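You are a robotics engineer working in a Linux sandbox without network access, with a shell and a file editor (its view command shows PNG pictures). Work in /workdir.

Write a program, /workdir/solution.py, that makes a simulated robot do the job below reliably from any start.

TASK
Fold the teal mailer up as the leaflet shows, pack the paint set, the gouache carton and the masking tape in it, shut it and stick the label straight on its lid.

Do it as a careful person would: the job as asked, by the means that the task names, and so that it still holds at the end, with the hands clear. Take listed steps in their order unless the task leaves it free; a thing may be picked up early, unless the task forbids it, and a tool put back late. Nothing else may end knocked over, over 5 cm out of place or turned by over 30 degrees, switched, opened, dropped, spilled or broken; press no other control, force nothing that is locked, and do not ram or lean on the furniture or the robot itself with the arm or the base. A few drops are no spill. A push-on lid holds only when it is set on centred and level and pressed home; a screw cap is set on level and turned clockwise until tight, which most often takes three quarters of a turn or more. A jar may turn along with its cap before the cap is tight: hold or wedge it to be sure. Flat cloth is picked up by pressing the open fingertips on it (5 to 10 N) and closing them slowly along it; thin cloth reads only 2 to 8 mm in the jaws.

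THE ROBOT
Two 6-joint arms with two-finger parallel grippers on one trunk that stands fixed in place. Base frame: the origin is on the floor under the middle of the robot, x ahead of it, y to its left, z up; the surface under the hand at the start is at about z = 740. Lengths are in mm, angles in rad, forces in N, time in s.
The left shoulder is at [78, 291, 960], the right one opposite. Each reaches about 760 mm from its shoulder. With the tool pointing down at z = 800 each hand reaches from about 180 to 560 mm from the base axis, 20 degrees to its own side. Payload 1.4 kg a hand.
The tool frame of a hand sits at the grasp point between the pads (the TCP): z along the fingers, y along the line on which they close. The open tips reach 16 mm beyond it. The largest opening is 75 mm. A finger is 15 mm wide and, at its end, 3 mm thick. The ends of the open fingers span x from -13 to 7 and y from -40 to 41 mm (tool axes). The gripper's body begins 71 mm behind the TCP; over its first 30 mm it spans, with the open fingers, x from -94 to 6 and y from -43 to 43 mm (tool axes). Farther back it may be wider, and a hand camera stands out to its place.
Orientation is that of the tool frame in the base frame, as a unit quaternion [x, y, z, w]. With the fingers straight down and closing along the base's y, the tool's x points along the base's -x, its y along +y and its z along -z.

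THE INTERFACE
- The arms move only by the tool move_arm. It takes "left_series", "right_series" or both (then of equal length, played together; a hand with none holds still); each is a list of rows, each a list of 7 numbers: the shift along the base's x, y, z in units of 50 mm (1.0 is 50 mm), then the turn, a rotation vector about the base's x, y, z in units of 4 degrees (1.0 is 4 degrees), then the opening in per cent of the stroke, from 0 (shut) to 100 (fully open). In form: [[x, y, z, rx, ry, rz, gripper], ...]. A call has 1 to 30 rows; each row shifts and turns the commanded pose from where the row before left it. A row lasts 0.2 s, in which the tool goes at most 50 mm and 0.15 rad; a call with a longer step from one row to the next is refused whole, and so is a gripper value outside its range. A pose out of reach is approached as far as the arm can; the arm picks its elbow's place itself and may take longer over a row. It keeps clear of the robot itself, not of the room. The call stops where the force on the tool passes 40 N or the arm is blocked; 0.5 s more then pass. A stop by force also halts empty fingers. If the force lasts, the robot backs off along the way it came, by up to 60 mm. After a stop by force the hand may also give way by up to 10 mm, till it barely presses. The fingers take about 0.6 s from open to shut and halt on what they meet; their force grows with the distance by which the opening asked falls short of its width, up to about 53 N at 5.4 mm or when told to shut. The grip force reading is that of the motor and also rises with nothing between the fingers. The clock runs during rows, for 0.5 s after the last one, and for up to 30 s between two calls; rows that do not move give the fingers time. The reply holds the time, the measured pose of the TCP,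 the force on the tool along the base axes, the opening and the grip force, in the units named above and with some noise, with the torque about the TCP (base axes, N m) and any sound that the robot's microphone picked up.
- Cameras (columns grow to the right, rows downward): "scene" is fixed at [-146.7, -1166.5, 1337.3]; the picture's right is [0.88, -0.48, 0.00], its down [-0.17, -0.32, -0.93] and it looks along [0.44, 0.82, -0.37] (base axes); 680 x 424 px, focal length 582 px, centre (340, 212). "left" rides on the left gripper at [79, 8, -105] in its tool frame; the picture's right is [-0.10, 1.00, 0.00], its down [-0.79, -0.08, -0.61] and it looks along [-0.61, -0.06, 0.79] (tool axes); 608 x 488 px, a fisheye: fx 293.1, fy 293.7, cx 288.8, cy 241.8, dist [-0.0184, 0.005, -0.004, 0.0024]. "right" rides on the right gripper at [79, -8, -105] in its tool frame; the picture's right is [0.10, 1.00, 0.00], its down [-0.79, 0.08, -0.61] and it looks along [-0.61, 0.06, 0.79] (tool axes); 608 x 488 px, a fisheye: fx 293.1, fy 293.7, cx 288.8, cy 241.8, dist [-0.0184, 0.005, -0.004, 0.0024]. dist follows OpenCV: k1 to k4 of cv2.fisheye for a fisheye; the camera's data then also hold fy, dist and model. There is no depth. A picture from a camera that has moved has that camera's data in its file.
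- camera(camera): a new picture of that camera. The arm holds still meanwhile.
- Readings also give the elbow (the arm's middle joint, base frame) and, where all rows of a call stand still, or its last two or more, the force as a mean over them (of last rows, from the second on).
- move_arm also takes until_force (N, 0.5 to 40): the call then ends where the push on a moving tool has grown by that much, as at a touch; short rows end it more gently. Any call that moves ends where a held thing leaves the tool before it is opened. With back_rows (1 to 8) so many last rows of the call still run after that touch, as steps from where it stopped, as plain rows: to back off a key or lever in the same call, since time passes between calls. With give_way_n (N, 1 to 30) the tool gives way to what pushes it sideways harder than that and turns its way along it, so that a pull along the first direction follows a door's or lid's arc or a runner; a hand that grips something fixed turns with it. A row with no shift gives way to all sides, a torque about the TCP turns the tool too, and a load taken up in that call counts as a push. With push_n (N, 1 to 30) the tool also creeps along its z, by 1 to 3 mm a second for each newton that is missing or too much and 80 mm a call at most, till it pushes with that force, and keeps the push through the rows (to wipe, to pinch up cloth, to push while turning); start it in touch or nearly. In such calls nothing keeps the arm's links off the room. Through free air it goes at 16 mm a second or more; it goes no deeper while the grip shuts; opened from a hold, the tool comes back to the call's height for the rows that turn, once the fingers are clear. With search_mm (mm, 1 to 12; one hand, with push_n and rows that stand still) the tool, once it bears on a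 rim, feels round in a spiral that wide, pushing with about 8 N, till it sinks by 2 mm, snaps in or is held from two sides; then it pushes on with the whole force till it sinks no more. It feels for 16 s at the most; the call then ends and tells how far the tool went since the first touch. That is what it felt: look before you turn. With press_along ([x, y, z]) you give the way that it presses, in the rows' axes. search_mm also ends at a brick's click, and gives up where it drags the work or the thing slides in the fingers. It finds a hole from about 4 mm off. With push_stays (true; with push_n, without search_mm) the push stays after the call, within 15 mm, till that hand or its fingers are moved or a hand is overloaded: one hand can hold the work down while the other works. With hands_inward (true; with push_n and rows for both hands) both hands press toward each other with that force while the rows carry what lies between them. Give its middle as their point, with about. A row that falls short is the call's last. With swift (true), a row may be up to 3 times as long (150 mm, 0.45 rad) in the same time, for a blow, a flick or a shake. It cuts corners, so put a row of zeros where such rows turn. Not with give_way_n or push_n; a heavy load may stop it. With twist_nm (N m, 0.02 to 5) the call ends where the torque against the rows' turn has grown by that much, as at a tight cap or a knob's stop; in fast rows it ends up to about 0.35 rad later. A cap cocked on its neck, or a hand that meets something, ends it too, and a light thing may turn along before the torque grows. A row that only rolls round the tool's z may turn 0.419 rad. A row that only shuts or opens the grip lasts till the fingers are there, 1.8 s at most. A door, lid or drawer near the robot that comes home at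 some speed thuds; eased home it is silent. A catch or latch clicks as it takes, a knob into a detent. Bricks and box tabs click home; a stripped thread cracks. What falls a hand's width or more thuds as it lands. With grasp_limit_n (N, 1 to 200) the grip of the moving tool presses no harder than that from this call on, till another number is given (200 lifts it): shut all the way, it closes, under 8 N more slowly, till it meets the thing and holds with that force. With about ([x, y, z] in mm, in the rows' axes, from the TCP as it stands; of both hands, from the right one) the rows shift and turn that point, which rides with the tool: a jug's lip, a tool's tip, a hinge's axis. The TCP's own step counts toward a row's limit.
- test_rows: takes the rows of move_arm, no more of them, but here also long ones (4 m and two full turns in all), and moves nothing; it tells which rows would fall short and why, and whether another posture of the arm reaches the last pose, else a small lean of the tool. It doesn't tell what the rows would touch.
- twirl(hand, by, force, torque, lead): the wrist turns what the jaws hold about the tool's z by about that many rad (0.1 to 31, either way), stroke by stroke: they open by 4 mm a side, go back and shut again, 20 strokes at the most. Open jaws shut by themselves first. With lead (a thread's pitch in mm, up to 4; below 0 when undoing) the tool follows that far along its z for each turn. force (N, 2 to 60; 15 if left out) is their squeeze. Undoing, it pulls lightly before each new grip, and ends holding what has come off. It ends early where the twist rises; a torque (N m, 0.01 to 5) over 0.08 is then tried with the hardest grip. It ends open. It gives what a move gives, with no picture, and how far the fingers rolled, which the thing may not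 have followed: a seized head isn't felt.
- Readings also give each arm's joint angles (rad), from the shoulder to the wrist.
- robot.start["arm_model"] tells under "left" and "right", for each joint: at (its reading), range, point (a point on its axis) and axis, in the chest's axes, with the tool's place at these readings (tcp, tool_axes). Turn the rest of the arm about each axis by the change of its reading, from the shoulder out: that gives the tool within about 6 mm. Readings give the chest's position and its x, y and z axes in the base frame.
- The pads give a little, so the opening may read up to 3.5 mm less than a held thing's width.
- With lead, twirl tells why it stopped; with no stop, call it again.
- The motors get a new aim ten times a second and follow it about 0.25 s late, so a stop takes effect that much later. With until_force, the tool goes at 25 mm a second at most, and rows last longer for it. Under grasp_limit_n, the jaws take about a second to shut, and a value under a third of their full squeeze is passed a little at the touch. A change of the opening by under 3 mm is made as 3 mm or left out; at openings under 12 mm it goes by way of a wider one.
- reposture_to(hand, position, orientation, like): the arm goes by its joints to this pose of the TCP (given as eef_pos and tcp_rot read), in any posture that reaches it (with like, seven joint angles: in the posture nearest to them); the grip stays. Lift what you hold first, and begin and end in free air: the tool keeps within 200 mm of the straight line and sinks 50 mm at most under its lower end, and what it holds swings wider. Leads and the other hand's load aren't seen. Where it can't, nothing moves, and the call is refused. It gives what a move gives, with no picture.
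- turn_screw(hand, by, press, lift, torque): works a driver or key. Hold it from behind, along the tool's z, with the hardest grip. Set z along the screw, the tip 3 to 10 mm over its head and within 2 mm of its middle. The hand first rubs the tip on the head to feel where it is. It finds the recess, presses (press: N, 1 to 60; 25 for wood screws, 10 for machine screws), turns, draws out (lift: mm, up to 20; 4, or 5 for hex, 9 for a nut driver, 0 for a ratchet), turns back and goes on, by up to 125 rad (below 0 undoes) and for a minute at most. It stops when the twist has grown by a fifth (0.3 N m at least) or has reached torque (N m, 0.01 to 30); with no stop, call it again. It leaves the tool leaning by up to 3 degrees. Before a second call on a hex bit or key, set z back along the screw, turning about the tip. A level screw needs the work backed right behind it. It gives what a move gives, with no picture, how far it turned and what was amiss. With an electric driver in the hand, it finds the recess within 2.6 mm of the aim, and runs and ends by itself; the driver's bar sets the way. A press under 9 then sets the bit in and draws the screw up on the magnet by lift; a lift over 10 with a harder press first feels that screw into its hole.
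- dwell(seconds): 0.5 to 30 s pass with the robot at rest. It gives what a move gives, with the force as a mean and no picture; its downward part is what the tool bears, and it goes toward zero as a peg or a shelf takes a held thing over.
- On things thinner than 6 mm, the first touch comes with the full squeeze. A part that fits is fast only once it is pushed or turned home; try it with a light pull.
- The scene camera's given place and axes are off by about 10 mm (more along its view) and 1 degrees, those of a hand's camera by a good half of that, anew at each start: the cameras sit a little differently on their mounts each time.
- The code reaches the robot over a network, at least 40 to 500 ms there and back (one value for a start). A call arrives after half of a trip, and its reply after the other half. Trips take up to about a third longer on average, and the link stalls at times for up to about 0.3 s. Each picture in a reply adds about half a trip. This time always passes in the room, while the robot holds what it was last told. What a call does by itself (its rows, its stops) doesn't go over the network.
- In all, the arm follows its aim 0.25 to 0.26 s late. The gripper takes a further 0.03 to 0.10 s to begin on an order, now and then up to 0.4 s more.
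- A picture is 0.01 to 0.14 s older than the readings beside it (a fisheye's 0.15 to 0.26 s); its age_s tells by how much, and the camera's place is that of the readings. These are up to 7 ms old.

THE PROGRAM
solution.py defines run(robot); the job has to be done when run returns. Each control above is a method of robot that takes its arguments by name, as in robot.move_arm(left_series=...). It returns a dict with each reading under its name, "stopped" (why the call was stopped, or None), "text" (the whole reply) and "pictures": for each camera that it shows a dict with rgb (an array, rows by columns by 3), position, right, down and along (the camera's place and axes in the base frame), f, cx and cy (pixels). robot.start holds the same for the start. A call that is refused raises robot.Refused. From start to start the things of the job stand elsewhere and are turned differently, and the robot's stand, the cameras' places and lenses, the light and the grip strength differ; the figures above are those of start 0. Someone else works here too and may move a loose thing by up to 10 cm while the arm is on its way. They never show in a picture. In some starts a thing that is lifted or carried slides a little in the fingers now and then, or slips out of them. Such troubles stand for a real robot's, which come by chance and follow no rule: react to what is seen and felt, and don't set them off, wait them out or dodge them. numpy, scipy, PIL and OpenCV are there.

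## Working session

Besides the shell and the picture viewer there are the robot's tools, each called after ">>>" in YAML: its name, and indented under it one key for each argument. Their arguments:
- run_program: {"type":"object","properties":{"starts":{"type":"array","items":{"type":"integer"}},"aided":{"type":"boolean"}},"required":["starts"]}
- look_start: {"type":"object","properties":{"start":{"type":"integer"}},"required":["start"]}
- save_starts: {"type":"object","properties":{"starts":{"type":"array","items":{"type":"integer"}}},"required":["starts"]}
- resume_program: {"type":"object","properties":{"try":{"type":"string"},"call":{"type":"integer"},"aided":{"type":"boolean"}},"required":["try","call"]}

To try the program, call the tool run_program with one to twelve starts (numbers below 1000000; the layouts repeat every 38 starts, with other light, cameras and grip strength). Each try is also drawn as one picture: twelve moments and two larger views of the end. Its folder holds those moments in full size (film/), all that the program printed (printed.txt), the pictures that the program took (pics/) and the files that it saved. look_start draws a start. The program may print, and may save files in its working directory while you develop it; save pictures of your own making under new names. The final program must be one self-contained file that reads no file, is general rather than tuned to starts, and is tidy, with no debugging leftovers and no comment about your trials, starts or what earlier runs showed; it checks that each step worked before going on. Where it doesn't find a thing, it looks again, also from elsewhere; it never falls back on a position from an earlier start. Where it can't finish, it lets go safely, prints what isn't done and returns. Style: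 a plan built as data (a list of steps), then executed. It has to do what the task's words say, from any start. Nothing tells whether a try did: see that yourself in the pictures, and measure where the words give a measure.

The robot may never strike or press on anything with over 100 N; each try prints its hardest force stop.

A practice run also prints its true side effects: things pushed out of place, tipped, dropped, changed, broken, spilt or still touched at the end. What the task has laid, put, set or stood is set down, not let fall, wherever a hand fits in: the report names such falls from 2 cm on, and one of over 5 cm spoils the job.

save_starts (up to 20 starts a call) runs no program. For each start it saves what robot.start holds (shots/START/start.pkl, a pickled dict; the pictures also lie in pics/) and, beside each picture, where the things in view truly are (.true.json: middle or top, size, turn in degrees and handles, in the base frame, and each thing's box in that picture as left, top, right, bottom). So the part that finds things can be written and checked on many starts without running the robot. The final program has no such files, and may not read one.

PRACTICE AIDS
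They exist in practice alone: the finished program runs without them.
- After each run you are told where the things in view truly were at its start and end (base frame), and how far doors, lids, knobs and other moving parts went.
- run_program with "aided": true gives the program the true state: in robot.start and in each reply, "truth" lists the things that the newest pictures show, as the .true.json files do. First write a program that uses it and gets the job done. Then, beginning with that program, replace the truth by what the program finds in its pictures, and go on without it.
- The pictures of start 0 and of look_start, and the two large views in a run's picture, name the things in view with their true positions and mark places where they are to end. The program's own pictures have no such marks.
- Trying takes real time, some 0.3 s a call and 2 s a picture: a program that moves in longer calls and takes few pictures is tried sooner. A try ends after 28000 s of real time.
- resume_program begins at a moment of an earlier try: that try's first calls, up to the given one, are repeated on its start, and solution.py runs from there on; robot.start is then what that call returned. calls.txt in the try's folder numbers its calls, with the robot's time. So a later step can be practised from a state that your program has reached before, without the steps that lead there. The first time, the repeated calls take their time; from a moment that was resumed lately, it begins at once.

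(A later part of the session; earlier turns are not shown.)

```bash
cd /workdir/v2 && cat c3.py c4.py c5.py c6.py
```

```text
# ---------------------------------------------------------------- the mailer

BOARD = 3.0
SIDES = (1, -1)


def die_cut():
    """name: (parent, a point of the crease, the way from the crease to the free edge, outline), lying flat."""
    def whole(half):
        return half + [(-x, y) for x, y in half[::-1]]

    notch = [(5.5, -101.6), (9.5, -105.5), (10.9, -111)]
    panels = {
        'base': (None, None, None, whole([(93.2, -56.5), (93.2, 56.5)])),
        'front': ('base', (0, -56.5), (0, -1), whole(notch + [(89.9, -111), (89.9, -56.5)])),
        'back': ('base', (0, 56.5), (0, 1), whole([(89.9, 56.5), (89.9, 111.7)])),
        'lid': ('back', (0, 111.7), (0, 1), whole([(82, 111.7), (82, 221)])),
        'flap': ('lid', (0, 221), (0, 1), whole([(77, 221), (77, 248), (74.5, 258), (68.5, 264), (60, 267.5)])),
    }
    ear = [(89.9, 59), (137.7, 59), (141.9, 63.5), (141.9, 93.3), (117.5, 107.3), (89.9, 109.4)]
    wing = [(82, 113), (89.9, 115.5), (103, 123), (112, 133.5), (127.5, 159.5), (127.5, 198), (82, 213.5)]
    for s in SIDES:
        for name, parent, outline in (
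                ('front ear', 'front', [(x, -y) for x, y in ear]), ('back ear', 'back', ear), ('wing', 'lid', wing),
                ('outer', 'base', [(93.2, -57), (148.3, -57), (148.3, 57), (93.2, 57)]),
                ('top', ('outer', s), [(148.3, -53.8), (155.1, -53.8), (155.1, 53.8), (148.3, 53.8)]),
                ('inner', ('top', s), [(155.1, -53.8), (208, -50.4), (208, 50.4), (155.1, 53.8)])):
            panels[name, s] = (parent, (s * outline[0][0], 0), (s, 0), [(s * x, y) for x, y in outline])
    return panels


PANELS = die_cut()


def panel_pose(name, angles):
    """Carries points of the flat blank to where they lie with the creases at these angles."""
    parent, point, out, _ = PANELS[name]
    if parent is None:
        return np.eye(4)
    crease = about(np.r_[point, BOARD / 2], turn((out[1], -out[0], 0), angles.get(name, 0)))
    return panel_pose(parent, angles) @ crease


def rim(outline, step=6.0):
    """Points round an outline, and for each the way on and whether it lies well inside a straight edge."""
    points, ways, plain = [], [], []
    for a, b in zip(np.array(outline, float), np.roll(outline, -1, 0)):
        n = math.ceil(norm(b - a) / step)
        points += [np.r_[a + (b - a) * k / n, 0] for k in range(n)]
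        ways += [np.r_[unit(b - a), 0]] * n
        plain += [False] + [True] * (n - 1)
    return np.array(points), np.array(ways), np.array(plain)


RIMS = {name: rim(panel[3]) for name, panel in PANELS.items()}


def colours(rgb):
    """Which of these colours are the mailer's teal, and which the table's wood."""
    r, g, b = np.moveaxis(np.asarray(rgb, np.float32), -1, 0)
    teal = ((g - r) / (g + r + 20) > 0.14) & (g > 0.72 * b)
    return teal, ((r - b) / (r + b + 20) > 0.06) & (r > 70)


def cover(picture, T, angles, zoom=1):
    """The part of a picture that the mailer covers, seen from the pose T in its frame."""
    mask = np.zeros(np.array(picture.rgb.shape[:2]) * zoom, np.uint8)
    for name, (points, _, _) in RIMS.items():
        P = panel_pose(name, angles)
        for z in np.linspace(0, BOARD, 1 + 2 * zoom):
            uv = (picture.project(apply(P, points + Z * z), T) + 0.5) * zoom - 0.5
            cv2.fillPoly(mask, [np.clip(uv * 16, -1e6, 1e6).round().astype(np.int32)], 1, shift=4)
    return mask


def silhouette(picture, T, angles):
    """Points of the panels that bound the mailer in a picture: {name: points}, their pixels and normals."""
    mask = cover(picture, T, angles, 2)

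    def covered(uv):
        u, v = np.clip((uv * 2 + 0.5).round().astype(int), 0, np.array(mask.shape[::-1]) - 1).T
        return mask[v, u] > 0

    found, pixels, normals = {}, [], []
    for name, (points, ways, plain) in RIMS.items():
        P, points, ways = panel_pose(name, angles), points[plain], ways[plain]
        low, high = (picture.project(apply(P, points + Z * z), T) for z in (0, BOARD))
        along = picture.project(apply(P, points + ways), T) - low
        normal = along[:, ::-1] * [1, -1] / (norm(along, axis=1, keepdims=True) + 1e-9)
        points, low, high, normal = np.r_[points, points], np.r_[low, low], np.r_[high, high], np.r_[normal, -normal]
        upper = ((high - low) * normal).sum(1, keepdims=True) > 0
        uv = np.where(upper, high, low)
        keep = covered(uv - 2.5 * normal) & ~covered(uv + 1.2 * normal) & ~covered(uv + 5 * normal)
        found[name] = (points + upper * Z * BOARD)[keep]
        pixels.append(uv[keep])
        normals.append(normal[keep])
    return found, np.concatenate(pixels), np.concatenate(normals)


def find_edges(picture, pixels, normals, reach):
    """How far along each normal teal gives way to the table, and whether it does."""
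    t = np.arange(-reach - 4, reach + 4.01, 0.5)
    rgb = picture.sample(pixels[:, None] + t[:, None] * normals[:, None])
    (teal, wood), red = colours(rgb), rgb[..., 0]
    k, rows = np.arange(8, len(t) - 8), np.arange(len(pixels))
    rise = red[:, k + 1] + red[:, k + 2] - red[:, k - 1] - red[:, k - 2]
    rise *= (teal[:, k - 8] | teal[:, k - 5]) & wood[:, k + 6] & (red[:, k + 6] > 1.4 * red[:, k - 6])
    rise *= 1 - 0.3 * np.abs(t[k]) / reach
    best = rise.argmax(1) + 8
    near = red[rows[:, None], best[:, None] + np.arange(-6, 7)]
    low, high = near[:, :5].min(1, keepdims=True), near[:, -2:].mean(1, keepdims=True)
    share = np.clip((near - low) / np.maximum(high - low, 1), 0, 1)
    return t[best] + 0.5 * (6.5 - share.sum(1)), rise.max(1) > 15


def fit_silhouette(pictures, frame, angles, free=(), slack=(1.0, 0.2), reaches=(24, 14, 8, 4, 2)):
    """Fits the mailer's frame and the free creases to pictures whose cameras may be off by slack (mm, degrees).

    Gives the frame, the angles, the cameras' poses in that frame and the number of edge points that agree.
    """
    spread = np.r_[30, 30, 8, [25] * len(free), np.tile(np.repeat(slack, 3), len(pictures))]
    x, errors = np.zeros(len(spread)), np.zeros(0)

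    def state(x):
        F = nudged(frame, [x[0], x[1], 0, 0, 0, x[2]])
        bent = {**angles, **{name: angles.get(name, 0) + d for name, d in zip(free, x[3:])}}
        return F, bent, [inv(F) @ nudged(p.pose, d) for p, d in zip(pictures, x[3 + len(free):].reshape(-1, 6))]

    for reach in reaches:
        _, bent, cameras = state(x)
        matches = []
        for picture, T in zip(pictures, cameras):
            points, pixels, normals = silhouette(picture, T, bent)
            offsets, good = find_edges(picture, pixels, normals, reach) if len(pixels) else (pixels[:, 0], [])
            matches.append((points, pixels + normals * offsets[:, None], normals, good))

        def misfit(x):
            _, bent, cameras = state(x)
            poses, out = {name: panel_pose(name, bent) for name in PANELS}, []
            for picture, T, (points, pixels, normals, good) in zip(pictures, cameras, matches):
                places = np.concatenate([apply(poses[name], p) for name, p in points.items()])
                out.append(((picture.project(places, T) - pixels) * normals).sum(1)[good])
            return np.concatenate(out)

        errors = misfit(x)
        if len(errors) < 12:
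            break
        J = np.array([(misfit(x + 0.05 * e) - errors) / 0.05 for e in np.eye(len(x))]).T
        for _ in range(6):
            scale = max(0.5, 1.5 * np.median(np.abs(errors)))
            W = J.T / (1 + (errors / (2 * scale)) ** 2) / 4
            step = -np.linalg.solve(W @ J + np.diag(spread ** -2.0), W @ errors + x / spread ** 2)
            x, errors = x + step, errors + J @ step
    return (*state(x), int((np.abs(errors) < 1).sum()))


def find_blank(picture):
    """The flat blank's frame as one picture suggests it, by matching its shape to a view from above."""
    cell = 6.0
    xs, ys = np.arange(-100, 950, cell), np.arange(-650, 650, cell)
    grid = np.stack([*np.meshgrid(xs, ys), np.full((len(ys), len(xs)), TABLE)], -1)
    teal, wood = colours(picture.sample(picture.project(grid)))
    votes, best = np.float32(teal) - np.float32(wood), (0, None)
    for yaw in range(0, 360, 4):
        shape = np.zeros((101, 101), np.float32)
        for points, _, _ in RIMS.values():
            cv2.fillPoly(shape, [((points @ turn(Z, yaw).T)[:, :2] / cell + 50).round().astype(np.int32)], 1)
        shape = 2 * shape - cv2.dilate(shape, np.ones((13, 13)))
        _, score, _, (i, j) = cv2.minMaxLoc(cv2.filter2D(votes, -1, shape, borderType=cv2.BORDER_CONSTANT))
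        best = max(best, (score, on_table(xs[i], ys[j], yaw)), key=lambda b: b[0])
    return best[1]


def best_angle(picture, frame, angles, name, choices):
    """The angle of one crease at which the mailer covers the most teal and the least table in a picture."""
    teal, wood = colours(picture.rgb)
    votes, T = np.int8(teal) - np.int8(wood), inv(frame) @ picture.pose
    return max(choices, key=lambda angle: votes[cover(picture, T, {**angles, name: angle}) > 0].sum())


# ---------------------------------------------------------------- calibration

FIT_SPREAD = np.array([1.5, 2, 2, 4, 3, 3, 30, 30, 30, 0.5, 1, 0.5, 4, 4, 4, 1.5, 1.5, 1.5])

# Views of the blank: the hand's aim, then its place outward, inward and up from the blank's middle.
SURVEY_VIEWS = [
    ((0, 0, 180), (-70, 0, 170)), ((0, 0, 180), (-120, -30, 120)), ((40, 35, 220), (0, 0, 110)),
    ((70, 40, 150), (-20, 20, 110)), ((0, 15, 110), (-20, 30, 110)), ((-70, 35, 200), (-30, 0, 110)),
    ((0, 20, 260), (-20, -30, 110)), ((50, 45, 290), (-10, 0, 110)), ((0, 30, 180), (30, 0, 100)),
]


class Survey:
    """Fits the kinematics of both arms to views of the blank, which may have been moved between them."""

    def __init__(self, rig):
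        self.arms, self.views, self.frames = rig.arms, [], []
        self.first = [(arm.q, arm.reading[:3, 3]) for arm in self.arms]

    def add(self, arm, camera, frame, moved):
        """Takes in a view; camera is its pose in the blank's frame. Gives the blank's frame."""
        if moved or not self.frames:
            self.frames.append(frame)
        self.views.append((arm, arm.loaded(), camera, len(self.frames) - 1, arm.target + arm.trim - arm.q))
        x = np.concatenate([arm.fit for arm in self.arms] + [np.zeros(3 * len(self.frames))])
        self.frames = self.adopt(least_squares(self.misfit, x, loss='soft_l1', f_scale=2, max_nfev=12).x)
        return self.frames[-1]

    def adopt(self, x):
        for arm, fit in zip(self.arms, x[:36].reshape(2, 18)):
            arm.adopt(fit)
        return [nudged(F, [a, b, 0, 0, 0, c]) for F, (a, b, c) in zip(self.frames, x[36:].reshape(-1, 3))]

    def misfit(self, x):
        frames, out = self.adopt(x), [x[:36] / np.tile(FIT_SPREAD, 2), x[36:] / 100]
        for arm, q, camera, k, _ in self.views:
            d, w = difference(arm.actual(q)[0], frames[k] @ camera @ inv(arm.mount))
            out += [d / 0.8, w * 330]
        out += [(arm.actual(q)[0][:3, 3] - p) / 10 for arm, (q, p) in zip(self.arms, self.first)]
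        return np.concatenate(out)

    def trim(self, arm):
        """Makes up for the steady part of the joints' lag behind their commands."""
        views = [view for view in self.views if view[0] is arm][1:]
        jacobians = [arm.actual(view[1])[1] * np.repeat([1, 100], 3)[:, None] for view in views]
        normal = sum(J.T @ J for J in jacobians) + 100 ** 2 * np.eye(6)
        arm.trim = np.linalg.solve(normal, sum(J.T @ J @ view[4] for J, view in zip(jacobians, views)))


def shoulder(arm):
    """The foot of the axis that the arm swings about."""
    return np.r_[arm.points[0, :2], TABLE]


def heading(d):
    return math.degrees(math.atan2(d[1], d[0]))


def parking(arm):
    return pose([270, arm.side * 330, TABLE + 220], aim(0, 0, 180))


# ---------------------------------------------------------------- the job

class Mailer:
    """Where the mailer is taken to lie, and how far each of its creases is taken to be bent."""

    def __init__(self):
        self.frame, self.angles = None, {}


class Job:
    def __init__(self, robot):
        self.rig, self.mailer = Rig(robot), Mailer()
        self.survey = Survey(self.rig)

    def hands(self, side):
        """The hand on this side of the mailer and the other one, in a frame that has that side at +x."""
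        near, far = self.rig.arms[::-side]
        return Hand(self.rig, near, self.mailer, side), Hand(self.rig, far, self.mailer, side)

    def park(self, arm):
        start, end = arm.goal(), parking(arm)
        self.rig.travel(arm, [shifted(start, Z * max(0, TABLE + 150 - start[2, 3])), end])

    def view_blank(self, arm, picture):
        """Adds one picture of the flat blank to the survey."""
        known = sum(view[0] is arm for view in self.survey.views) >= 3
        frame, _, (camera,), count = fit_silhouette([picture], find_blank(picture), {}, (), (15, 3), (30, 20, 12, 6, 3, 2))
        if count >= 70:
            before = self.mailer.frame
            moved = before is None or norm(apply(frame, CORNERS) - apply(before, CORNERS), axis=1).max() > (15 if known else 70)
            self.mailer.frame = self.survey.add(arm, camera, frame, moved)

    def calibrate(self):
        rig = self.rig
        for arm in rig.arms:
            self.view_blank(arm, rig.look(arm))
        if self.mailer.frame is None:
            raise Trouble('the blank is not to be seen')
        for arm, other in (rig.arms, rig.arms[::-1]):
            self.park(other)
            for (toward, tilt, camera), (out, inward, up) in SURVEY_VIEWS:
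                middle = apply(self.mailer.frame, [0, 40, 0])
                middle[:2] = np.clip(middle[:2], [340, -130], [440, 130])
                way = heading(middle - shoulder(arm))
                T = pose(middle + bearing(way) * out + bearing(way - 90 * arm.side) * inward + Z * up,
                         aim(way - arm.side * toward, tilt, way - arm.side * camera))
                for _ in range(10):
                    if not arm.reaches(T):
                        T = shifted(T, -15 * bearing(way))
                rig.travel(arm, [T])
                self.view_blank(arm, rig.look(arm))
            self.survey.trim(arm)


CORNERS = np.array([[-208, 0, 0], [208, 0, 0], [0, 267, 0]])
NOOKS = {'notch': ((0, -107, 0), (0, -1, 0))}
for s in SIDES:
    NOOKS['front', s] = ((s * 146, -59, 0), (s * 0.8, -0.6, 0))
    NOOKS['back', s] = ((s * 146, 59, 0), (s * 0.8, 0.6, 0))
    NOOKS['flap', s] = ((s * 84, 221, 0), (s * 0.8, 0.6, 0))
PAIRS = [pair[::k] for s in SIDES for k in SIDES
         for pair in ((('front', s), ('back', -s)), (('flap', s), ('front', -s)), (('flap', s), 'notch'))]


def standing(arm, p):
    """The tool pose with the shut fingertips standing at p, leaning only as far as the reach demands."""
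    d = (p - shoulder(arm))[:2]
    tilt = np.clip((norm(d) - 400) / 4.5, 0, 42)
    R = aim(heading(d), tilt, heading(-d) - 30 * arm.side)
    return pose(p + Z * 7 * sin(tilt) - R @ TIP, R)


def pair_score(pair,frames):
    P=np.array([apply(F,[NOOKS[k][0] for k in pair]) for F in frames]); r=np.hypot(P[...,0]-60,P[...,1]-[300,-300])
    return min((P[:,0,1]-P[:,1,1]).min(),230)-3*(np.maximum(r-520,0)+np.maximum(230-r,0)+np.maximum(285-P[...,0],0)).max(0).sum()


def carry(self, end, pair=None, squeeze=3.5, down=2):
    """Slides the blank to a new place between two fingertips that stand in opposite nooks of its outline."""
    rig, start = self.rig, self.mailer.frame
    frames = [blend(start, end, t) for t in np.linspace(0, 1, 6)]
    pair = pair or max(PAIRS, key=lambda p: pair_score(p, frames))
    seats, outs = (np.array([NOOKS[k][i] for k in pair], float) for i in (0, 1))
    inward = np.outer(SIDES, unit(seats[1] - seats[0]))

    def ways(*stops):
        return {arm: [(standing(arm, apply(F, seat + out * off + Z * z)), F[:3, :3] @ d * force - Z * down * (z == 0), 0)
                      for F, off, z, force in stops] for arm, seat, out, d in zip(rig.arms, seats, outs, inward)}

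    for arm, ((T, _, _),) in ways((start, 16, 40, 0)).items():
        arm.point, arm.grip = TIP, 0
        rig.travel(arm, [shifted(P, Z * max(0, TABLE + 110 - P[2, 3])) for P in (arm.goal(), T)] + [T])
    rig.move(ways((start, 16, 10, 0), (start, 16, 0, 0)), step=10, rest=1)
    rig.move(ways((start, 0, 0, squeeze)), step=6, rest=1)
    rig.move(ways(*[(F, 0, 0, squeeze) for F in frames[1:]]), step=15, rest=1)
    aimed = end
    for _ in range(3):
        tips, wanted = np.array([apply(arm.now(), TIP) for arm in rig.arms]), apply(end, seats)
        spin = turn(Z, wrap(heading(wanted[1] - wanted[0]) - heading(tips[1] - tips[0])))
        error = shifted(about(tips.mean(0), spin), (wanted - tips).mean(0) * [1, 1, 0])
        if norm(apply(error, tips) - tips, axis=1).max() < 4:
            break
        aimed = error @ aimed
        rig.move(ways((aimed, 0, 0, squeeze)), step=10, rest=1)
    rig.move(ways((end, 0, 0, 0), (end, 16, 2, 0), (end, 16, 50, 0)), step=15)
    self.mailer.frame = end
Job.carry = carry


def sight(self, arm, free=(), choices=None):
    picture, mailer = self.rig.look(arm), self.mailer
    angles = dict(mailer.angles)
    if choices is not None:
        angles[free[0]] = best_angle(picture, mailer.frame, angles, free[0], choices)
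    frame, angles, _, count = fit_silhouette([picture], mailer.frame, angles, free)
    say('sight', count, frame[:2, 3], round(yaw_of(frame), 1), {short(k): round(angles[k]) for k in free}, '|', SPY.state(True))
    if count >= 30:
        mailer.frame, mailer.angles = frame, angles
Job.sight = sight


def hold(self, hand, p, R, force, over=100, grip=0):
    hand.work_with(TIP)
    hand.go(np.r_[p, 14], R, over, grip=grip)
    hand.move((np.r_[p, BOARD], R, -Z), (np.r_[p, BOARD], R, np.array(force, float)), step=10, rest=1)
Job.hold = hold


def arc(crease, out, angle, r):
    """A point r from a crease on the outer face of a panel at this angle, the face's normal and the way up the panel."""
    up = bearing(out) * cos(angle) + Z * sin(angle)
    normal = Z * cos(angle) - bearing(out) * sin(angle)
    return np.r_[crease, BOARD / 2] + up * r - normal * BOARD / 2, normal, up


def pad(R, out, opening):
    """The end of the pad of the finger that lies toward a bearing."""
    return TIP + Y * np.sign(R[:, 1] @ bearing(out)) * opening / 2


def swing(self, hand, crease, out, stops, force, most, strut=0):
    """Pushes a panel round its crease through stops (angle, radius, tool axes), as hard as it takes.

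    Gives the angle that the fingertip came to while it was on the panel.
    """
    forces, reached = np.array([force, 0.0]), 0
    for k, (angle, r, R) in enumerate(stops + stops[-1:] * 4):
        p, *ways = arc(crease, out, angle, r)
        hand.move((p, R, (forces - [0, strut]) @ ways), step=max(6, r / 8))
        lag, ways = np.array(ways) @ (p - hand.tip()), np.array(ways) @ hand.axes().T
        note(angle, forces, lag)
        if strut and lag[1] > 2 * strut:
            break
        reached = angle - math.degrees(lag[0] / r)
        if k >= len(stops) - 1 and (lag[0] < 1.5 or forces[0] == most):
            break
        forces += np.clip(0.8 * np.linalg.solve(ways @ hand.arm.give() @ ways.T, lag), -2, 3)
        forces[0] = np.clip(forces[0], 0, most)
        forces[1] = np.clip(forces[1], -0.4 * forces[0], 0.4 * forces[0]) * (not strut)
    return reached
Job.swing = swing


def prise(self, hand, crease, out, width, R, push, top, opening=45):
    """Presses a pad against a panel's cut edge and takes it up by friction."""
    edge, _, n = arc(crease, out, 0, width)
    hand.work_with(pad(R, out, opening))
    hand.go(edge + n * 10 + Z * 10, R, 60, grip=opening)
    hand.move((edge + n * 9, R, -3 * Z), (edge, R, -3 * n - 3 * Z), (edge, R, -push * n - 3 * Z), step=4, rest=1)
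    hand.work_with(hand.point + R.T @ (edge - hand.tip()))
    reached = self.swing(hand, crease, out, [(a, width, R) for a in np.linspace(0, top, 6)[1:]], push / 6, push / 2, push)
    return reached
Job.prise = prise


def lean(inward, forward):
    """Tool axes with the camera to the front, pointing toward -x and toward +y by these angles."""
    return turn(Y, inward) @ aim(90, forward, 270)


def spot(name, angles, r, along):
    """A point r from a panel's crease on its outer face, the face's normal and the way up the panel."""
    _, point, out, _ = PANELS[name]
    P, out = panel_pose(name, angles), np.r_[out, 0]
    return apply(P, np.r_[point, 0] + out * r + np.abs(np.cross(out, Z)) * along), P[:3, 2], P[:3, :3] @ out
```

```bash
cd /workdir/v2 && cat y1.py
```

```text
def front(j,peak=163):
    h,L=j.hands(1); c=(-26,-56.5)
    j.hold(L,[-26,18],aim(270,50,180),[0,-5,-25]); 
    say(j.prise(h,c,270,54.5,aim(90,9,180),14,28)); R=h.goal()[1]; h.move((h.tip(),R),([-26,-131,h.tip()[2]],R)); ck('pried')
    R=lambda a:aim(90,np.interp(a,[90,150],[28,45]),180)
    h.work_with(pad(R(0),270,20)); h.go(np.array([-26,-121,12.]),R(0),30,back=0,grip=20)
    h.move(([-26,-121,2],R(0),-3*Z),([-26,-107,2],R(0),5*Y-2*Z),step=4,rest=1)
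    say(j.swing(h,c,270,[(a,r,R(a)) for a,r in ((15,49),(30,47),(45,44),(65,42),(85,42),(105,42),(122,42),(136,42),(146,43),(155,44),(peak,45))],3,24)); ck('f')
    h.move(*[(arc(c,270,a,44)[0],R(a)) for a in (150,120,95,75)],([-26,-100,80],R(70)),step=12,rest=1)
    L.withdraw(60); j.park(L.arm); j.mailer.angles={'front':87,('front ear',1):-38,('front ear',-1):-38}; ck('front')
def back(j):
    h,L=j.hands(1); c=(0,56.5)
    j.hold(h,[0,-21],aim(90,11,180),[0,2,-20]); ck('held')
def back2(j):
    h,L=j.hands(1); c=(0,56.5)
    R=aim(270,14,180); say(j.prise(L,(0,95),90,172.5,R,5,38)); note(SPY.state(True)); L.move((L.tip(),R),(L.tip()+[0,50,-20],R)); ck('pried2')
    R=aim(270,35,180); L.work_with(pad(R,90,40)); L.go(np.array([0,280,10.]),R,60,grip=40)
    L.move(([0,280,5],R),([0,250,5],R),step=5,rest=1)
    if L.tip()[1]>258: raise Trouble('not under')
    L.move(*[(arc(c,90,a,r)[0],R,arc(c,90,a,r)[1]) for a,r in ((5,192),(15,190),(30,188),(45,186),(60,186),(75,186),(88,186))],step=25,rest=1)
    R=aim(270,35,180)
    L.move(*[(arc(c,90,a,r)[0],R) for a,r in ((65,190),(45,195),(42,250))],step=25,rest=1)
    ck('let')
    L.work_with(TIP); R=lambda a:aim(270,np.interp(a,[55,120],[72,40]),180)
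    L.move(([0,290,70],R(50)),grip=0); L.move(([0,140,28],R(50)),(arc(c,90,45,46)[0],R(50)),step=15)
    f=j.swing(L,c,90,[(a,47,R(a)) for a in (60,75,90,105,115,125,133,140)],3,14); ck('147')
    L.move(*[(arc(c,90,a,44)[0],R(a)) for a in (140,120,90,65)],([0,150,50],R(55)),([0,260,70],R(55)),step=12,rest=1)
    j.mailer.angles.update(back=74,lid=-12); h.withdraw(110); j.park(h.arm); ck('back')
PIN=np.array([-35,-56.5,32.]); PR=aim(0,25,180)
def slide(j,hand,end):
    m=j.mailer; hand.work_with(TIP); p,R=PIN,PR
    hand.go(p,R,260,back=45,grip=36); hand.move((p,R),grip=0,rest=4); m.angles['front']=90
    start=m.frame; stops=[]
    for t in np.linspace(0,1,5)[1:]:
        m.frame=blend(start,end,t); stops+=hand.way((p,R,-Z))[hand.arm]
    j.rig.move({hand.arm:stops},step=12,rest=2); hand.push(-15*Z)
def ear(j,near,side,wall,top=172):
    A=j.mailer.angles; name=wall+' ear'; y=1 if wall=='back' else -1; b0=A.get((name,side),0)
    near.work_with(TIP)
    def at(b,f=0):
        p,n,up=spot((name,1),{**A,(name,1):b},36,y*84)
        R=lean(np.interp(b,[30,160],[45,25]),np.interp(b,[60,140],[30,42])) if y>0 else lean(25,np.interp(b,[-50,40,100,155],[5,18,18,0]))
        return p-n*np.interp(b,[b0,b0+60],[14,6]),R,n*f
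    p,R,_=at(b0-20); near.go(p+([40,0,0] if y>0 else [0,-12,0]),R,110,back=0,grip=0)
    near.move((p,R),*[at(b,np.interp(b,[0,170],[1,3])) for b in np.linspace(b0,top,8)],step=10,rest=2); note(SPY.state(True))
    p,R,_=at(135); near.move(at(top),at(135),(p+[10,0,45],R),step=12,rest=1); A[name,side]=88
def drag(j,hand,side):
    hand.work_with(TIP); A=j.mailer.angles; wall=A['back']
    def at(a,f=0): return spot(('back ear',1),{'back':a,('back ear',1):90},31,56.5+15)[0]*[0,1,1]+[90,0,0],lean(0,np.interp(a,[60,90],[15,33])),-f*Z
    p,R,_=at(wall); hand.go(p+[7,0,0],R,110,back=50,grip=46)
    hand.move((p,R),grip=0,rest=7,grasp_limit_n=8)
    hand.move(at(wall,1),at((wall+90)/2,4),at(92,7),step=4,rest=1); hand.push(-7*Z,grasp_limit_n=200,rest=3); hand.push(-14*Z); A['back']=90
def stand(j,near):
    R=lean(0,16); near.work_with(TIP)
    near.go(np.array([45,-95,45.]),R,110,back=0,grip=0)
    near.move(([45,-85,42],R),([45,-62,42],R,3*Y),step=6,rest=2); near.move(([45,-62,42],R),([45,-80,42],R),([45,-90,80],R),step=8)
def chain(a,b,c,r,y=-10,name='inner'):
    return spot((name,1),{('outer',1):a,('top',1):b,('inner',1):c},r,y)
def fork(x,z,w,tilt,f=(0,0,0),y=-5,fw=28):
    R=lean(tilt,fw); return np.array([x,y,z])+w/2*np.array([cos(tilt),0,-sin(tilt)]),R,np.array(f,float),w
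def scoop(a,b,c,tilt,force,d=20,y=-5):
    e,n,up=chain(a,b,c,53,y); s=max(a+b+c,99-tilt)
    back=np.array([cos(s),0,sin(s)]); return e-d*back-3*np.cross(back,Y),lean(tilt,25),n*force
def under(j,side):
    near,far=j.hands(side); p,R=far.goal(); T=about(np.array([-93,0,0.]),turn(Y,-6))
    far.move((apply(T,p),T[:3,:3]@R,-6*Z),step=8,rest=2); Rn=lean(38,25)
    near.go(np.array([222,-5,14.]),Rn,110,back=20,grip=0)
    near.move(([222,-5,8],Rn),([192,-5,8],Rn,-X),step=5,rest=2)
    j.rig.move({**far.way((p,R,-14*Z)),**near.way(scoop(10,6,4,40,.7))},step=6,rest=2); ck('under')
    for s in ((22,11,6,44,1.2),(38,15,8,46,1.5),(55,18,8,46,1.5),(72,20,8,44,2),(88,22,9,42,2)): near.move(scoop(*s),step=8)
    ck('up')
def roll(j,side):
    near,far=j.hands(side)
    for s in ((70,80,45,36,(-2,0,-1)),(58,68,53,32,(-2.5,0,-2)),(52,58,48,24,(-3,0,-3)),(53,45,43,14,(-3,0,-4)),(57,35,38,6,(-3,0,-4)),(65,28,30,2,(-3,0,-4)),(75,26,20,0,(-2,0,-3)),(85,26,10,0,(-1,0,-1))):
        near.move(fork(*s),step=5,rest=1)
    near.move(fork(85,26,10,0)[:2],grip=0,rest=3); ck('shut')
def reach(h,p,R,push=ZERO,tol=2,most=4,n=3,**k):
    f=np.zeros(3); p=np.array(p,float)
    for _ in range(n):
        h.move((p,R,push+f),rest=1,**k); lag=p-h.tip()
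        if norm(lag)<tol: break
        f=f+np.linalg.solve(h.axes().T@h.arm.give()@h.axes(),lag)*.8; f*=min(1,most/norm(f))
    return lag
def pinch(j,side,over=110):
    _,h=j.hands(-side); h.go(PIN,PR,over,back=45,grip=36); h.move((PIN,PR),grip=0,rest=4); h.push(-15*Z); j.mailer.angles['front']=90
def unpinch(j,side):
    _,h=j.hands(-side); h.move((PIN,PR),step=8); h.move((PIN,PR),grip=36,rest=3); h.move((PIN+[-25,0,60],PR),(PIN+[-110,0,70],PR))
def under(j,side):
    near,far=j.hands(side); p,R=far.goal(); T=about(np.array([-93,0,0.]),turn(Y,-5))
    far.move((apply(T,p),T[:3,:3]@R,-6*Z),step=8,rest=2); Rn=lean(42,25)
    near.go(np.array([222,-5,16.]),Rn,110,back=20,grip=0)
    near.move(([222,-5,11],Rn),([196,-5,10],Rn),step=5,rest=1)
    j.rig.move({**far.way((p,R,-14*Z)),**near.way(scoop(10,6,4,42,.7))},step=6,rest=2); ck('under')
    for s in ((22,11,6,44,1.2),(38,15,8,46,1.5),(55,18,8,46,1.5),(72,20,8,44,2),(88,22,9,42,2)): near.move(scoop(*s),step=8)
    ck('up')
def roll(j,side):
    near,far=j.hands(side); R=lean(0,28)
    for s in ((70,80,45,36,(-2,0,-1)),(58,68,53,32,(-2.5,0,-2)),(52,58,48,24,(-3,0,-3)),(53,45,43,14,(-3,0,-4)),(57,33,38,6,(-3,0,-4)),(63,22,32,2,(-3,0,-4)),(68,13,30,0,(-2,0,-3))):
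        near.move(fork(*s),step=5,rest=1)
    near.move(([90,-5,13],R,-2*Z),grip=0,rest=5); ck('shut')
    near.move(([88,-5,13],R),grip=36,rest=2); near.withdraw(70); near.move(([90,-5,72],R),grip=0,rest=3)
    near.move(([90,-5,62],R,-2*Z),([90,-5,62],R,-8*Z),rest=2); near.move(([90,-5,62],R),([90,-15,78],R)); ck('latched')
WALL=np.array([90,-5,28.]); WR=lean(0,25)
def clamp(j,side):
    h,_=j.hands(side); h.go(WALL,WR,back=50,grip=40); h.move((WALL,WR),grip=0,rest=4); h.push(-12*Z)
def shove(j,hand,end):
    m=j.mailer; p,R=hand.goal(); start=m.frame; stops=[]
    for t in np.linspace(0,1,5):
        m.frame=blend(start,end,t); stops+=hand.way((p,R,-Z))[hand.arm]
    j.rig.move({hand.arm:stops},step=12,rest=2); hand.push(-12*Z)
def let_go(h,w=36,d=70): h.move(h.goal(),step=8); h.move(h.goal(),grip=w,rest=3); h.withdraw(d)
def topgrip(j,side):
    A=j.mailer.angles; _,h=j.hands(-side); p,n,up=spot('flap',A,18,-30); R=aim(0,25,180)
    h.go(p+n*1.5,R,260,back=50,grip=60); h.move((p+n*1.5,R),grip=0,rest=5)
    A['lid']=80-A['back']; A['flap']=10; q=spot('flap',A,18,-30)[0]-1.5*Y
    h.move((q,R),step=8,rest=1); h.push(-12*spot('lid',A,50,0)[2])
def stroke(hand,stops,force,most):
    forces=np.array([force,0.])
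    for k,(p,n,u,R) in enumerate(stops+stops[-1:]*3):
        hand.move((p,R,forces@[n,u]),step=8); lag=np.array([n,u])@(p-hand.tip()); ways=np.array([n,u])@hand.axes().T; note(forces,lag)
        if k>=len(stops)-1 and (lag[0]<1.5 or forces[0]==most): break
        forces+=np.clip(.8*np.linalg.solve(ways@hand.arm.give()@ways.T,lag),-2,3)
        forces[0]=np.clip(forces[0],0,most); forces[1]=np.clip(forces[1],-.4*forces[0],.4*forces[0])
def wing(j,side,top=172):
    near,far=j.hands(side); A=j.mailer.angles; near.work_with(TIP)
    def at(b):
        p,n,up=spot(('wing',1),{**A,('wing',1):b},35,111.7+66)
        return p-n*np.interp(b,[0,60,130,170],[10,4,4,0]),n,up,lean(np.interp(b,[30,160],[40,28]),np.interp(b,[20,140],[15,42]))
    p,n,_,R=at(0); near.go(p-n*12+[40,0,0],R,150,back=0,grip=0); near.move((p-n*12,R))
    stroke(near,[at(b) for b in (10,35,60,85,110,130,150,top)],2,6)
    near.move(*[at(b)[::3] for b in (top,150,120,85)],(at(85)[0]+[50,-10,20],at(85)[3]),step=12,rest=1); A['wing',side]=90
def flap(j,h):
    A=j.mailer.angles
    def at(a,f,push=0):
        p,n,up=spot('flap',{'back':A['back'],'lid':a-A['back'],'flap':f},18,-30); return p+1.5*n,turn(X,a+f-90)@aim(0,25,180),n*0
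    h.move(h.goal(),step=8)
    for s in ((70,45),(50,85),(32,118),(20,140),(15,150)): h.move(at(*s),step=12); note(s)
    h.move(at(32,118),at(52,82),step=12,rest=1); let_go(h,40,70); A.update(lid=-38,flap=80)
def flap(j,h,top=150):
    A=j.mailer.angles
    def at(a,f):
        p,n,up=spot('flap',{'back':A['back'],'lid':a-A['back'],'flap':f},18,-30); return p+1.5*n,turn(X,a+f-90)@aim(0,25,180)
    h.move(h.goal(),step=8)
    for s in ((70,45),(50,85),(35,115),(25,135),(20,top)): h.move(at(*s),step=12); note(s)
    h.move(at(35,115),at(55,80),step=12,rest=1); ck('folded'); let_go(h,40,70); A.update(lid=-20,flap=78)
def rest_on_wall(j,side,y=-25):
    h,_=j.hands(side); R=lean(35,25); h.work_with(TIP+np.sign(R[0,1])*3*Y)
    h.go(np.array([91.,y,68]),R,110,back=40,grip=0); h.move(([91,y,59],R,-2*Z),([91,y,59],R,-9*Z),rest=2)
def lidfork(o,f,pitch,r=28,d=None,w=None):
    """lid open by o degrees; the rear pad on the lid, the front pad on the flap"""
    A={'back':90,'lid':90-o,'flap':f}; R=turn(X,pitch)@aim(0,20,180); across=turn(X,pitch)@Y
    if d is None:
        q=spot('flap',A,r,-15)[0]; p,n,up=spot('lid',A,0,-15); s=np.linalg.solve(np.c_[up,-across][1:],(q-p)[1:]); p=p+up*s[0]; w=-s[1] if s[1]<0 else s[1]
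    else: p=spot('lid',A,109-d,-15)[0]
    return p-across*w/2,R,w
def close(j):
    _,h=j.hands(-1); h.work_with(TIP); o=90-j.mailer.angles['lid']
    p,R,w=lidfork(o+9,80,0,d=16,w=75); h.go(p,R,260,back=60,grip=75)
    for o,pitch,d,f in ((95,0,16,1),(80,0,16,1.5),(65,3,18,1.5),(52,8,22,1.5)):
        p,R,w=lidfork(o,80,pitch,d=d,w=75); h.move((p,R,f*spot('lid',{'back':90,'lid':90-o},0,0)[1],w),step=10); note(o)
    for o,f,pitch in ((44,95,10),(38,110,13),(31,112,16),(24,112,19),(18,108,22)):
        p,R,w=lidfork(o,f,pitch); h.move((p,R,np.array([0,1.5,-1.5]),w),step=6,rest=2); note(o,f,w)
    ck('in'); d=45
    for o,w,f in ((16,75,2),(8,75,3),(0,75,4),(0,75,10)):
        p,R,w=lidfork(o,90,22,d=d-(16-o)/2,w=w); h.move((p,R,-f*Z,w),step=6,rest=2); note(o)
    ck('down'); h.withdraw(70)
def clamp(j,side,p=(90,-25,38),R=lean(4,38)):
    h,_=j.hands(side); p=np.array(p,float); h.go(p,R,back=45,grip=36); h.move((p,R),grip=0,rest=4); h.push(-12*Z)
def clamp(j,side,p=(90,-33,40),R=lean(6,31)):
    h,_=j.hands(side); p=np.array(p,float); h.go(p,R,back=45,grip=36); h.move((p,R),grip=0,rest=4); h.push(-8*Z)
class Thing:
    def __init__(s,frame): s.frame=frame
def margin(arm,T):
    q,left=arm.solve(T,arm.rest); return -left if left>1 else min((q-arm.limits[0]).min(),(arm.limits[1]-q).min(),q[2]-.45)
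def pick(j,name,limit,tilts=(12,20,28)):
    t=SPY.things[name]; arm=j.rig.left; F=j.gauge@on_table(*t['centre'][:2],t['yaw'])
    opts=[(min(.4,*(margin(arm,h.pose(Z*z,aim(0,tilt,180))) for z in (8,70)))-tilt/100,tilt,h) for tilt in tilts for yaw in range(0,360,30 if 'tape' in name else 180) for h in [Hand(j.rig,arm,Thing(nudged(F,[0,0,0,0,0,yaw])))]]
    b=j.hands(1)[1]
    if abs(b.goal()[0][0])<100: b.go(np.array([-230,-20,110.]),b.goal()[1],back=0)
    m,tilt,h=max(opts,key=lambda o:o[0]); note(m,tilt); R=aim(0,tilt,180); p=np.array([0,0,7.])
    h.go(p+Z*35,R,150,back=0,grip=75); h.move((p,R),step=10,rest=1); h.move((p,R),grip=0,rest=7,grasp_limit_n=limit); arm.holding=True
    z=h.tip()[2]; h.move((p+Z*110,R)); return R,z
def put(j,name,R,z,x,y):
    _,h=j.hands(1); p=np.array([x,y,z+BOARD]); w=h.arm.width
    h.go(np.array([-230,-20,110.]),R,110,back=0); h.go(p+Z*75,R,back=0); h.move((p+Z*12,R),step=12,rest=1); h.move((p,R,-Z),step=4,rest=1); h.arm.holding=False
    h.move((p,R),grip=w+7,rest=5); h.move((p+Z*80,R),step=12); say(name,apply(inv(true_frame()),SPY.things[name]['centre']),SPY.things[name]['yaw'])
def nudge(j,x,y0,y1):
    _,h=j.hands(1); R=turn(X,12)@aim(0,12,180)
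    h.go(np.array([x,y0,80.]),R,back=0,grip=0); h.move(([x,y0,12],R),step=12); h.move(([x,y1,12],R),step=5,rest=2); h.move(([x,y0,14],R),([x,y0,90],R),step=12)
def lower(j):
    _,h=j.hands(-1); h.work_with(TIP); R=aim(0,22,180); a0=j.mailer.angles['lid']
    def at(a,off=0):
        p,n,up=spot('lid',{'back':90,'lid':a},np.interp(a,[0,75],[94,72]),-10); return p-n*(off+np.interp(a,[-35,0,50,80],[17,5,3,0])),R
    h.go(*at(a0,16),250,back=50,grip=0); h.move(*[at(a) for a in np.linspace(a0,76,9)],step=12,rest=1); ck('lowered')
    h.move(*[at(a) for a in (60,45,30)],(at(30)[0]+[-10,0,50],R),step=15); j.mailer.angles['lid']=38
def tuck(j):
    _,h=j.hands(-1); h.work_with(TIP); w=42
    def at(y,z,pitch,w=w,push=0): return np.array([-10,y,z])+turn(X,pitch)@Y*w/2,turn(X,pitch)@aim(0,18,180),-Z*push,w
    h.go(*at(-42,150,0)[:2],back=20,grip=w)
    for s in ((-42,125,2),(-42,110,5),(-42,95,10),(-43,80,14),(-45,69,15),(-49,62,14)): h.move(at(*s,push=2),step=5,rest=1)
    ck('in')
    def rear(y,z,pitch,push): return np.array([-10,y,z])-turn(X,pitch)@Y*37.5,turn(X,pitch)@aim(0,18,180),-Z*push,75
    h.move(rear(-10,72,16,2),step=4,rest=2); h.move(rear(-22,64,16,3),rear(-30,58,16,4),step=4,rest=2); h.move(rear(-30,58,16,9),rest=2); ck('down')
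    h.move(rear(-30,58,16,0),rear(-30,80,16,0),step=8); h.move(rear(-30,140,16,0),rest=5)
def lower(j):
    _,h=j.hands(-1); h.work_with(TIP); a0=j.mailer.angles['lid']
    def at(a,off=0):
        p,n,up=spot('lid',{'back':90,'lid':a},np.interp(a,[-35,0,75],[101,94,72]),np.interp(a,[-30,30],[-35,-15]))
        return p+Y*off-n*np.interp(a,[-35,0,50,80],[13,7,3,0]),turn(X,np.interp(a,[-30,20],[12,0]))@aim(0,np.interp(a,[-30,60],[42,28]),180)
    h.go(*at(a0,14),200,back=70,grip=0); ck('behind')
    for a in np.linspace(a0,76,9): h.move(at(a),step=12); note(round(a))
    h.move(at(76),rest=25); ck('lowered')
    h.move(*[at(a) for a in (60,45,30)],(at(30)[0]+[-10,0,50],at(30)[1]),step=15); j.mailer.angles['lid']=38
_pick=pick
def pick(j,name,limit):
    for _ in range(3):
        try: return _pick(j,name,limit)
        except Trouble as e:
            say('slip'); a=j.rig.left; a.holding=False; a.grip=75; j.rig.travel(a,[shifted(a.goal(),Z*30)])
    raise Trouble('no')
def lidat(a,off=0,r=None,push=0):
    p,n,up=spot('lid',{'back':90,'lid':a},r or np.interp(a,[-35,0,60],[101,94,70]),np.interp(a,[-30,30],[-30,-20]))
    return p+Y*off-n*np.interp(a,[-35,0,50,80],[13,7,3,0]),turn(X,np.interp(a,[-30,20],[12,0]))@aim(0,np.interp(a,[-30,60],[42,38]),180),n*push
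SR=turn(X,35)@aim(0,30,180)
def shut(j):
    _,h=j.hands(-1); _,L=j.hands(1); h.work_with(TIP); L.work_with(TIP); a0=j.mailer.angles['lid']
    L.go(np.array([10,-72,42.]),SR,110,back=30,grip=0); L.move(([10,-62,42],SR),step=5,rest=1); ck('stop')
    for a in np.linspace(a0,58,8): h.move(lidat(a,push=1),step=12); note(round(a))
    h.move(lidat(58,push=1.5),rest=10); ck('lowered')
    L.move(([10,-74,44],SR),([10,-74,76],SR),step=8); L.move(([10,-48,76],SR,Y),step=4,rest=2); ck('pushed')
    for a,y,z in ((65,-49,70),(72,-51,66),(78,-54,64)):
        j.rig.move({**h.way(lidat(a,push=2)),**L.way(([10,y,z],SR,Y))},step=4,rest=2)
    ck('in'); L.move(([10,-80,70],SR)); L.withdraw(50)
    h.move(lidat(90,push=3),step=4,rest=2); h.move(lidat(90,push=9),rest=20); ck('down')
    h.move(lidat(90),lidat(80),lidat(65),lidat(50),step=6,rest=5); h.withdraw(60)
def flapat(a,f,r,x=10):
    p,n,up=spot('flap',{'back':90,'lid':a,'flap':f},r,x); return p-3*n,SR,n
def together(j,steps,tol=2):
    """steps: {hand:(p,R,n)}; each hand pushes along n as hard as it takes"""
    F={}
    for step in steps:
        for k in range(4):
            ways={}
            for h,(p,R,n) in step.items(): F.setdefault(h,np.zeros(3)); ways.update(h.way((p,R,F[h])))
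            j.rig.move(ways,step=5,rest=1); worst=0
            for h,(p,R,n) in step.items():
                lag=p-h.tip(); worst=max(worst,lag@n); d=.7*np.linalg.solve(h.axes().T@h.arm.give()@h.axes(),lag); F[h]=F[h]+d*min(1,2/norm(d)); F[h]*=min(1,8/norm(F[h]))
            if worst<tol: break
def lid2(a,r=70):
    p,R,_=lidat(a,r=r); return p,R,spot('lid',{'back':90,'lid':a},0,0)[1]
def shut2(j):
    _,h=j.hands(-1); _,L=j.hands(1); h.work_with(TIP); L.work_with(TIP)
    h.go(*lidat(42,r=70)[:2],back=30,grip=0); L.go(np.array([10,-92,100.]),SR,110,back=30,grip=0)
    together(j,[{h:lid2(a),L:(np.array([10,-92,100.]),SR,ZERO)} for a in (52,58)]+[{h:lid2(a),L:flapat(a,f,r)} for a,f,r in ((58,72,30),(58,90,30),(58,110,30),(64,112,29),(70,112,26),(75,108,20))]); ck('in')
    p,R=L.goal(); L.move((p+[0,-25,8],R)); L.withdraw(50)
    h.move(lidat(90,r=80,push=4),step=4,rest=2); h.move(lidat(90,r=80,push=10),rest=20); ck('down')
    h.move(lidat(90,r=80),lidat(80,r=80),lidat(65,r=80),lidat(50,r=80),step=6,rest=5); h.withdraw(60)
def shut3(j):
    _,h=j.hands(-1); _,L=j.hands(1); h.work_with(TIP); L.work_with(TIP); a0=j.mailer.angles['lid']; f0=j.mailer.angles['flap']
    h.go(*lidat(a0,14)[:2],200,back=70,grip=0)
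    L.go(np.array([10,-72,42.]),SR,110,back=30,grip=0); L.move(([10,-62,42],SR),step=5,rest=1); ck('stop')
    h.move(*[lidat(a,push=1) for a in np.linspace(a0,40,7)],step=12)
    together(j,[{h:lid2(a)} for a in (48,56)]); h.move((*h.goal(),h.axes().T@h.arm.push),rest=10); ck('lowered')
    L.move(([10,-80,46],SR),([10,-80,100],SR),step=10)
    together(j,[{h:lid2(a),L:flapat(a,f,r)} for a,f,r in ((58,f0,30),(60,106,30),(65,110,29),(70,108,26),(75,104,20))]); ck('in')
    p,R=L.goal(); L.move((p+[0,-25,8],R)); L.withdraw(50)
    h.move(lidat(90,r=80,push=3),step=4,rest=2); h.move(lidat(90,r=80,push=7),rest=2); h.move(lidat(90,r=80,push=12),rest=20); ck('down')
    h.move(lidat(90,r=80),lidat(80,r=80),lidat(65,r=80),lidat(50,r=80),step=6,rest=5); h.withdraw(60)
def LR(az,pitch,roll):
    z=bearing(90+az)*cos(pitch)-Z*sin(pitch); x=roll*unit(np.cross(z,Z)); return np.c_[x,np.cross(z,x),z]
def lab(): t=SPY.things['label']; note('label',t['centre'],t['yaw'],t.get('tilt'),t['size'],t['foot_top_z'])
def lab(): t=SPY.things['label']; f=SPY.things['label feeder']; note('label',t['centre'],t['yaw'],t.get('tilt'),t['foot_top_z'],'feeder',f['centre'],f['tilt'],SPY.last.get('right_force'))
def LR2(az,bend,roll): return turn(X,-bend)@LR(az,0,roll)
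def tabgrip(bend,az=28,x=12,d=9,z=75,roll=-1):
    return np.array([x,-11,z])-d*LR(0,bend,1)[:,2],LR2(az,bend,roll)
def peel(j,bend):
    rig=j.rig; t=SPY.things['label']; F=j.gauge@on_table(*t['centre'][:2],t['yaw']); h=Hand(rig,rig.right,Thing(F))
    p,R=tabgrip(bend); h.go(*tabgrip(bend,d=49),200,back=0,grip=40); h.move((p,R),step=8,rest=2); h.move((p,R),grip=0,rest=6); z=h.tip()[2]; lab(); ck('pinched')
    for tw in (12,16,20,24):
        h.move((p,turn(Y,-tw)@R),step=30,rest=2); note(tw,SPY.last['right_ft_torque']); lab(); h.move((p,R,3*Z),rest=2); lab()
        if h.tip()[2]-z>7 or 'DRY' in globals(): break
    else: raise Trouble('stuck')
    h.move((p+Z*60,R)); lab()
```

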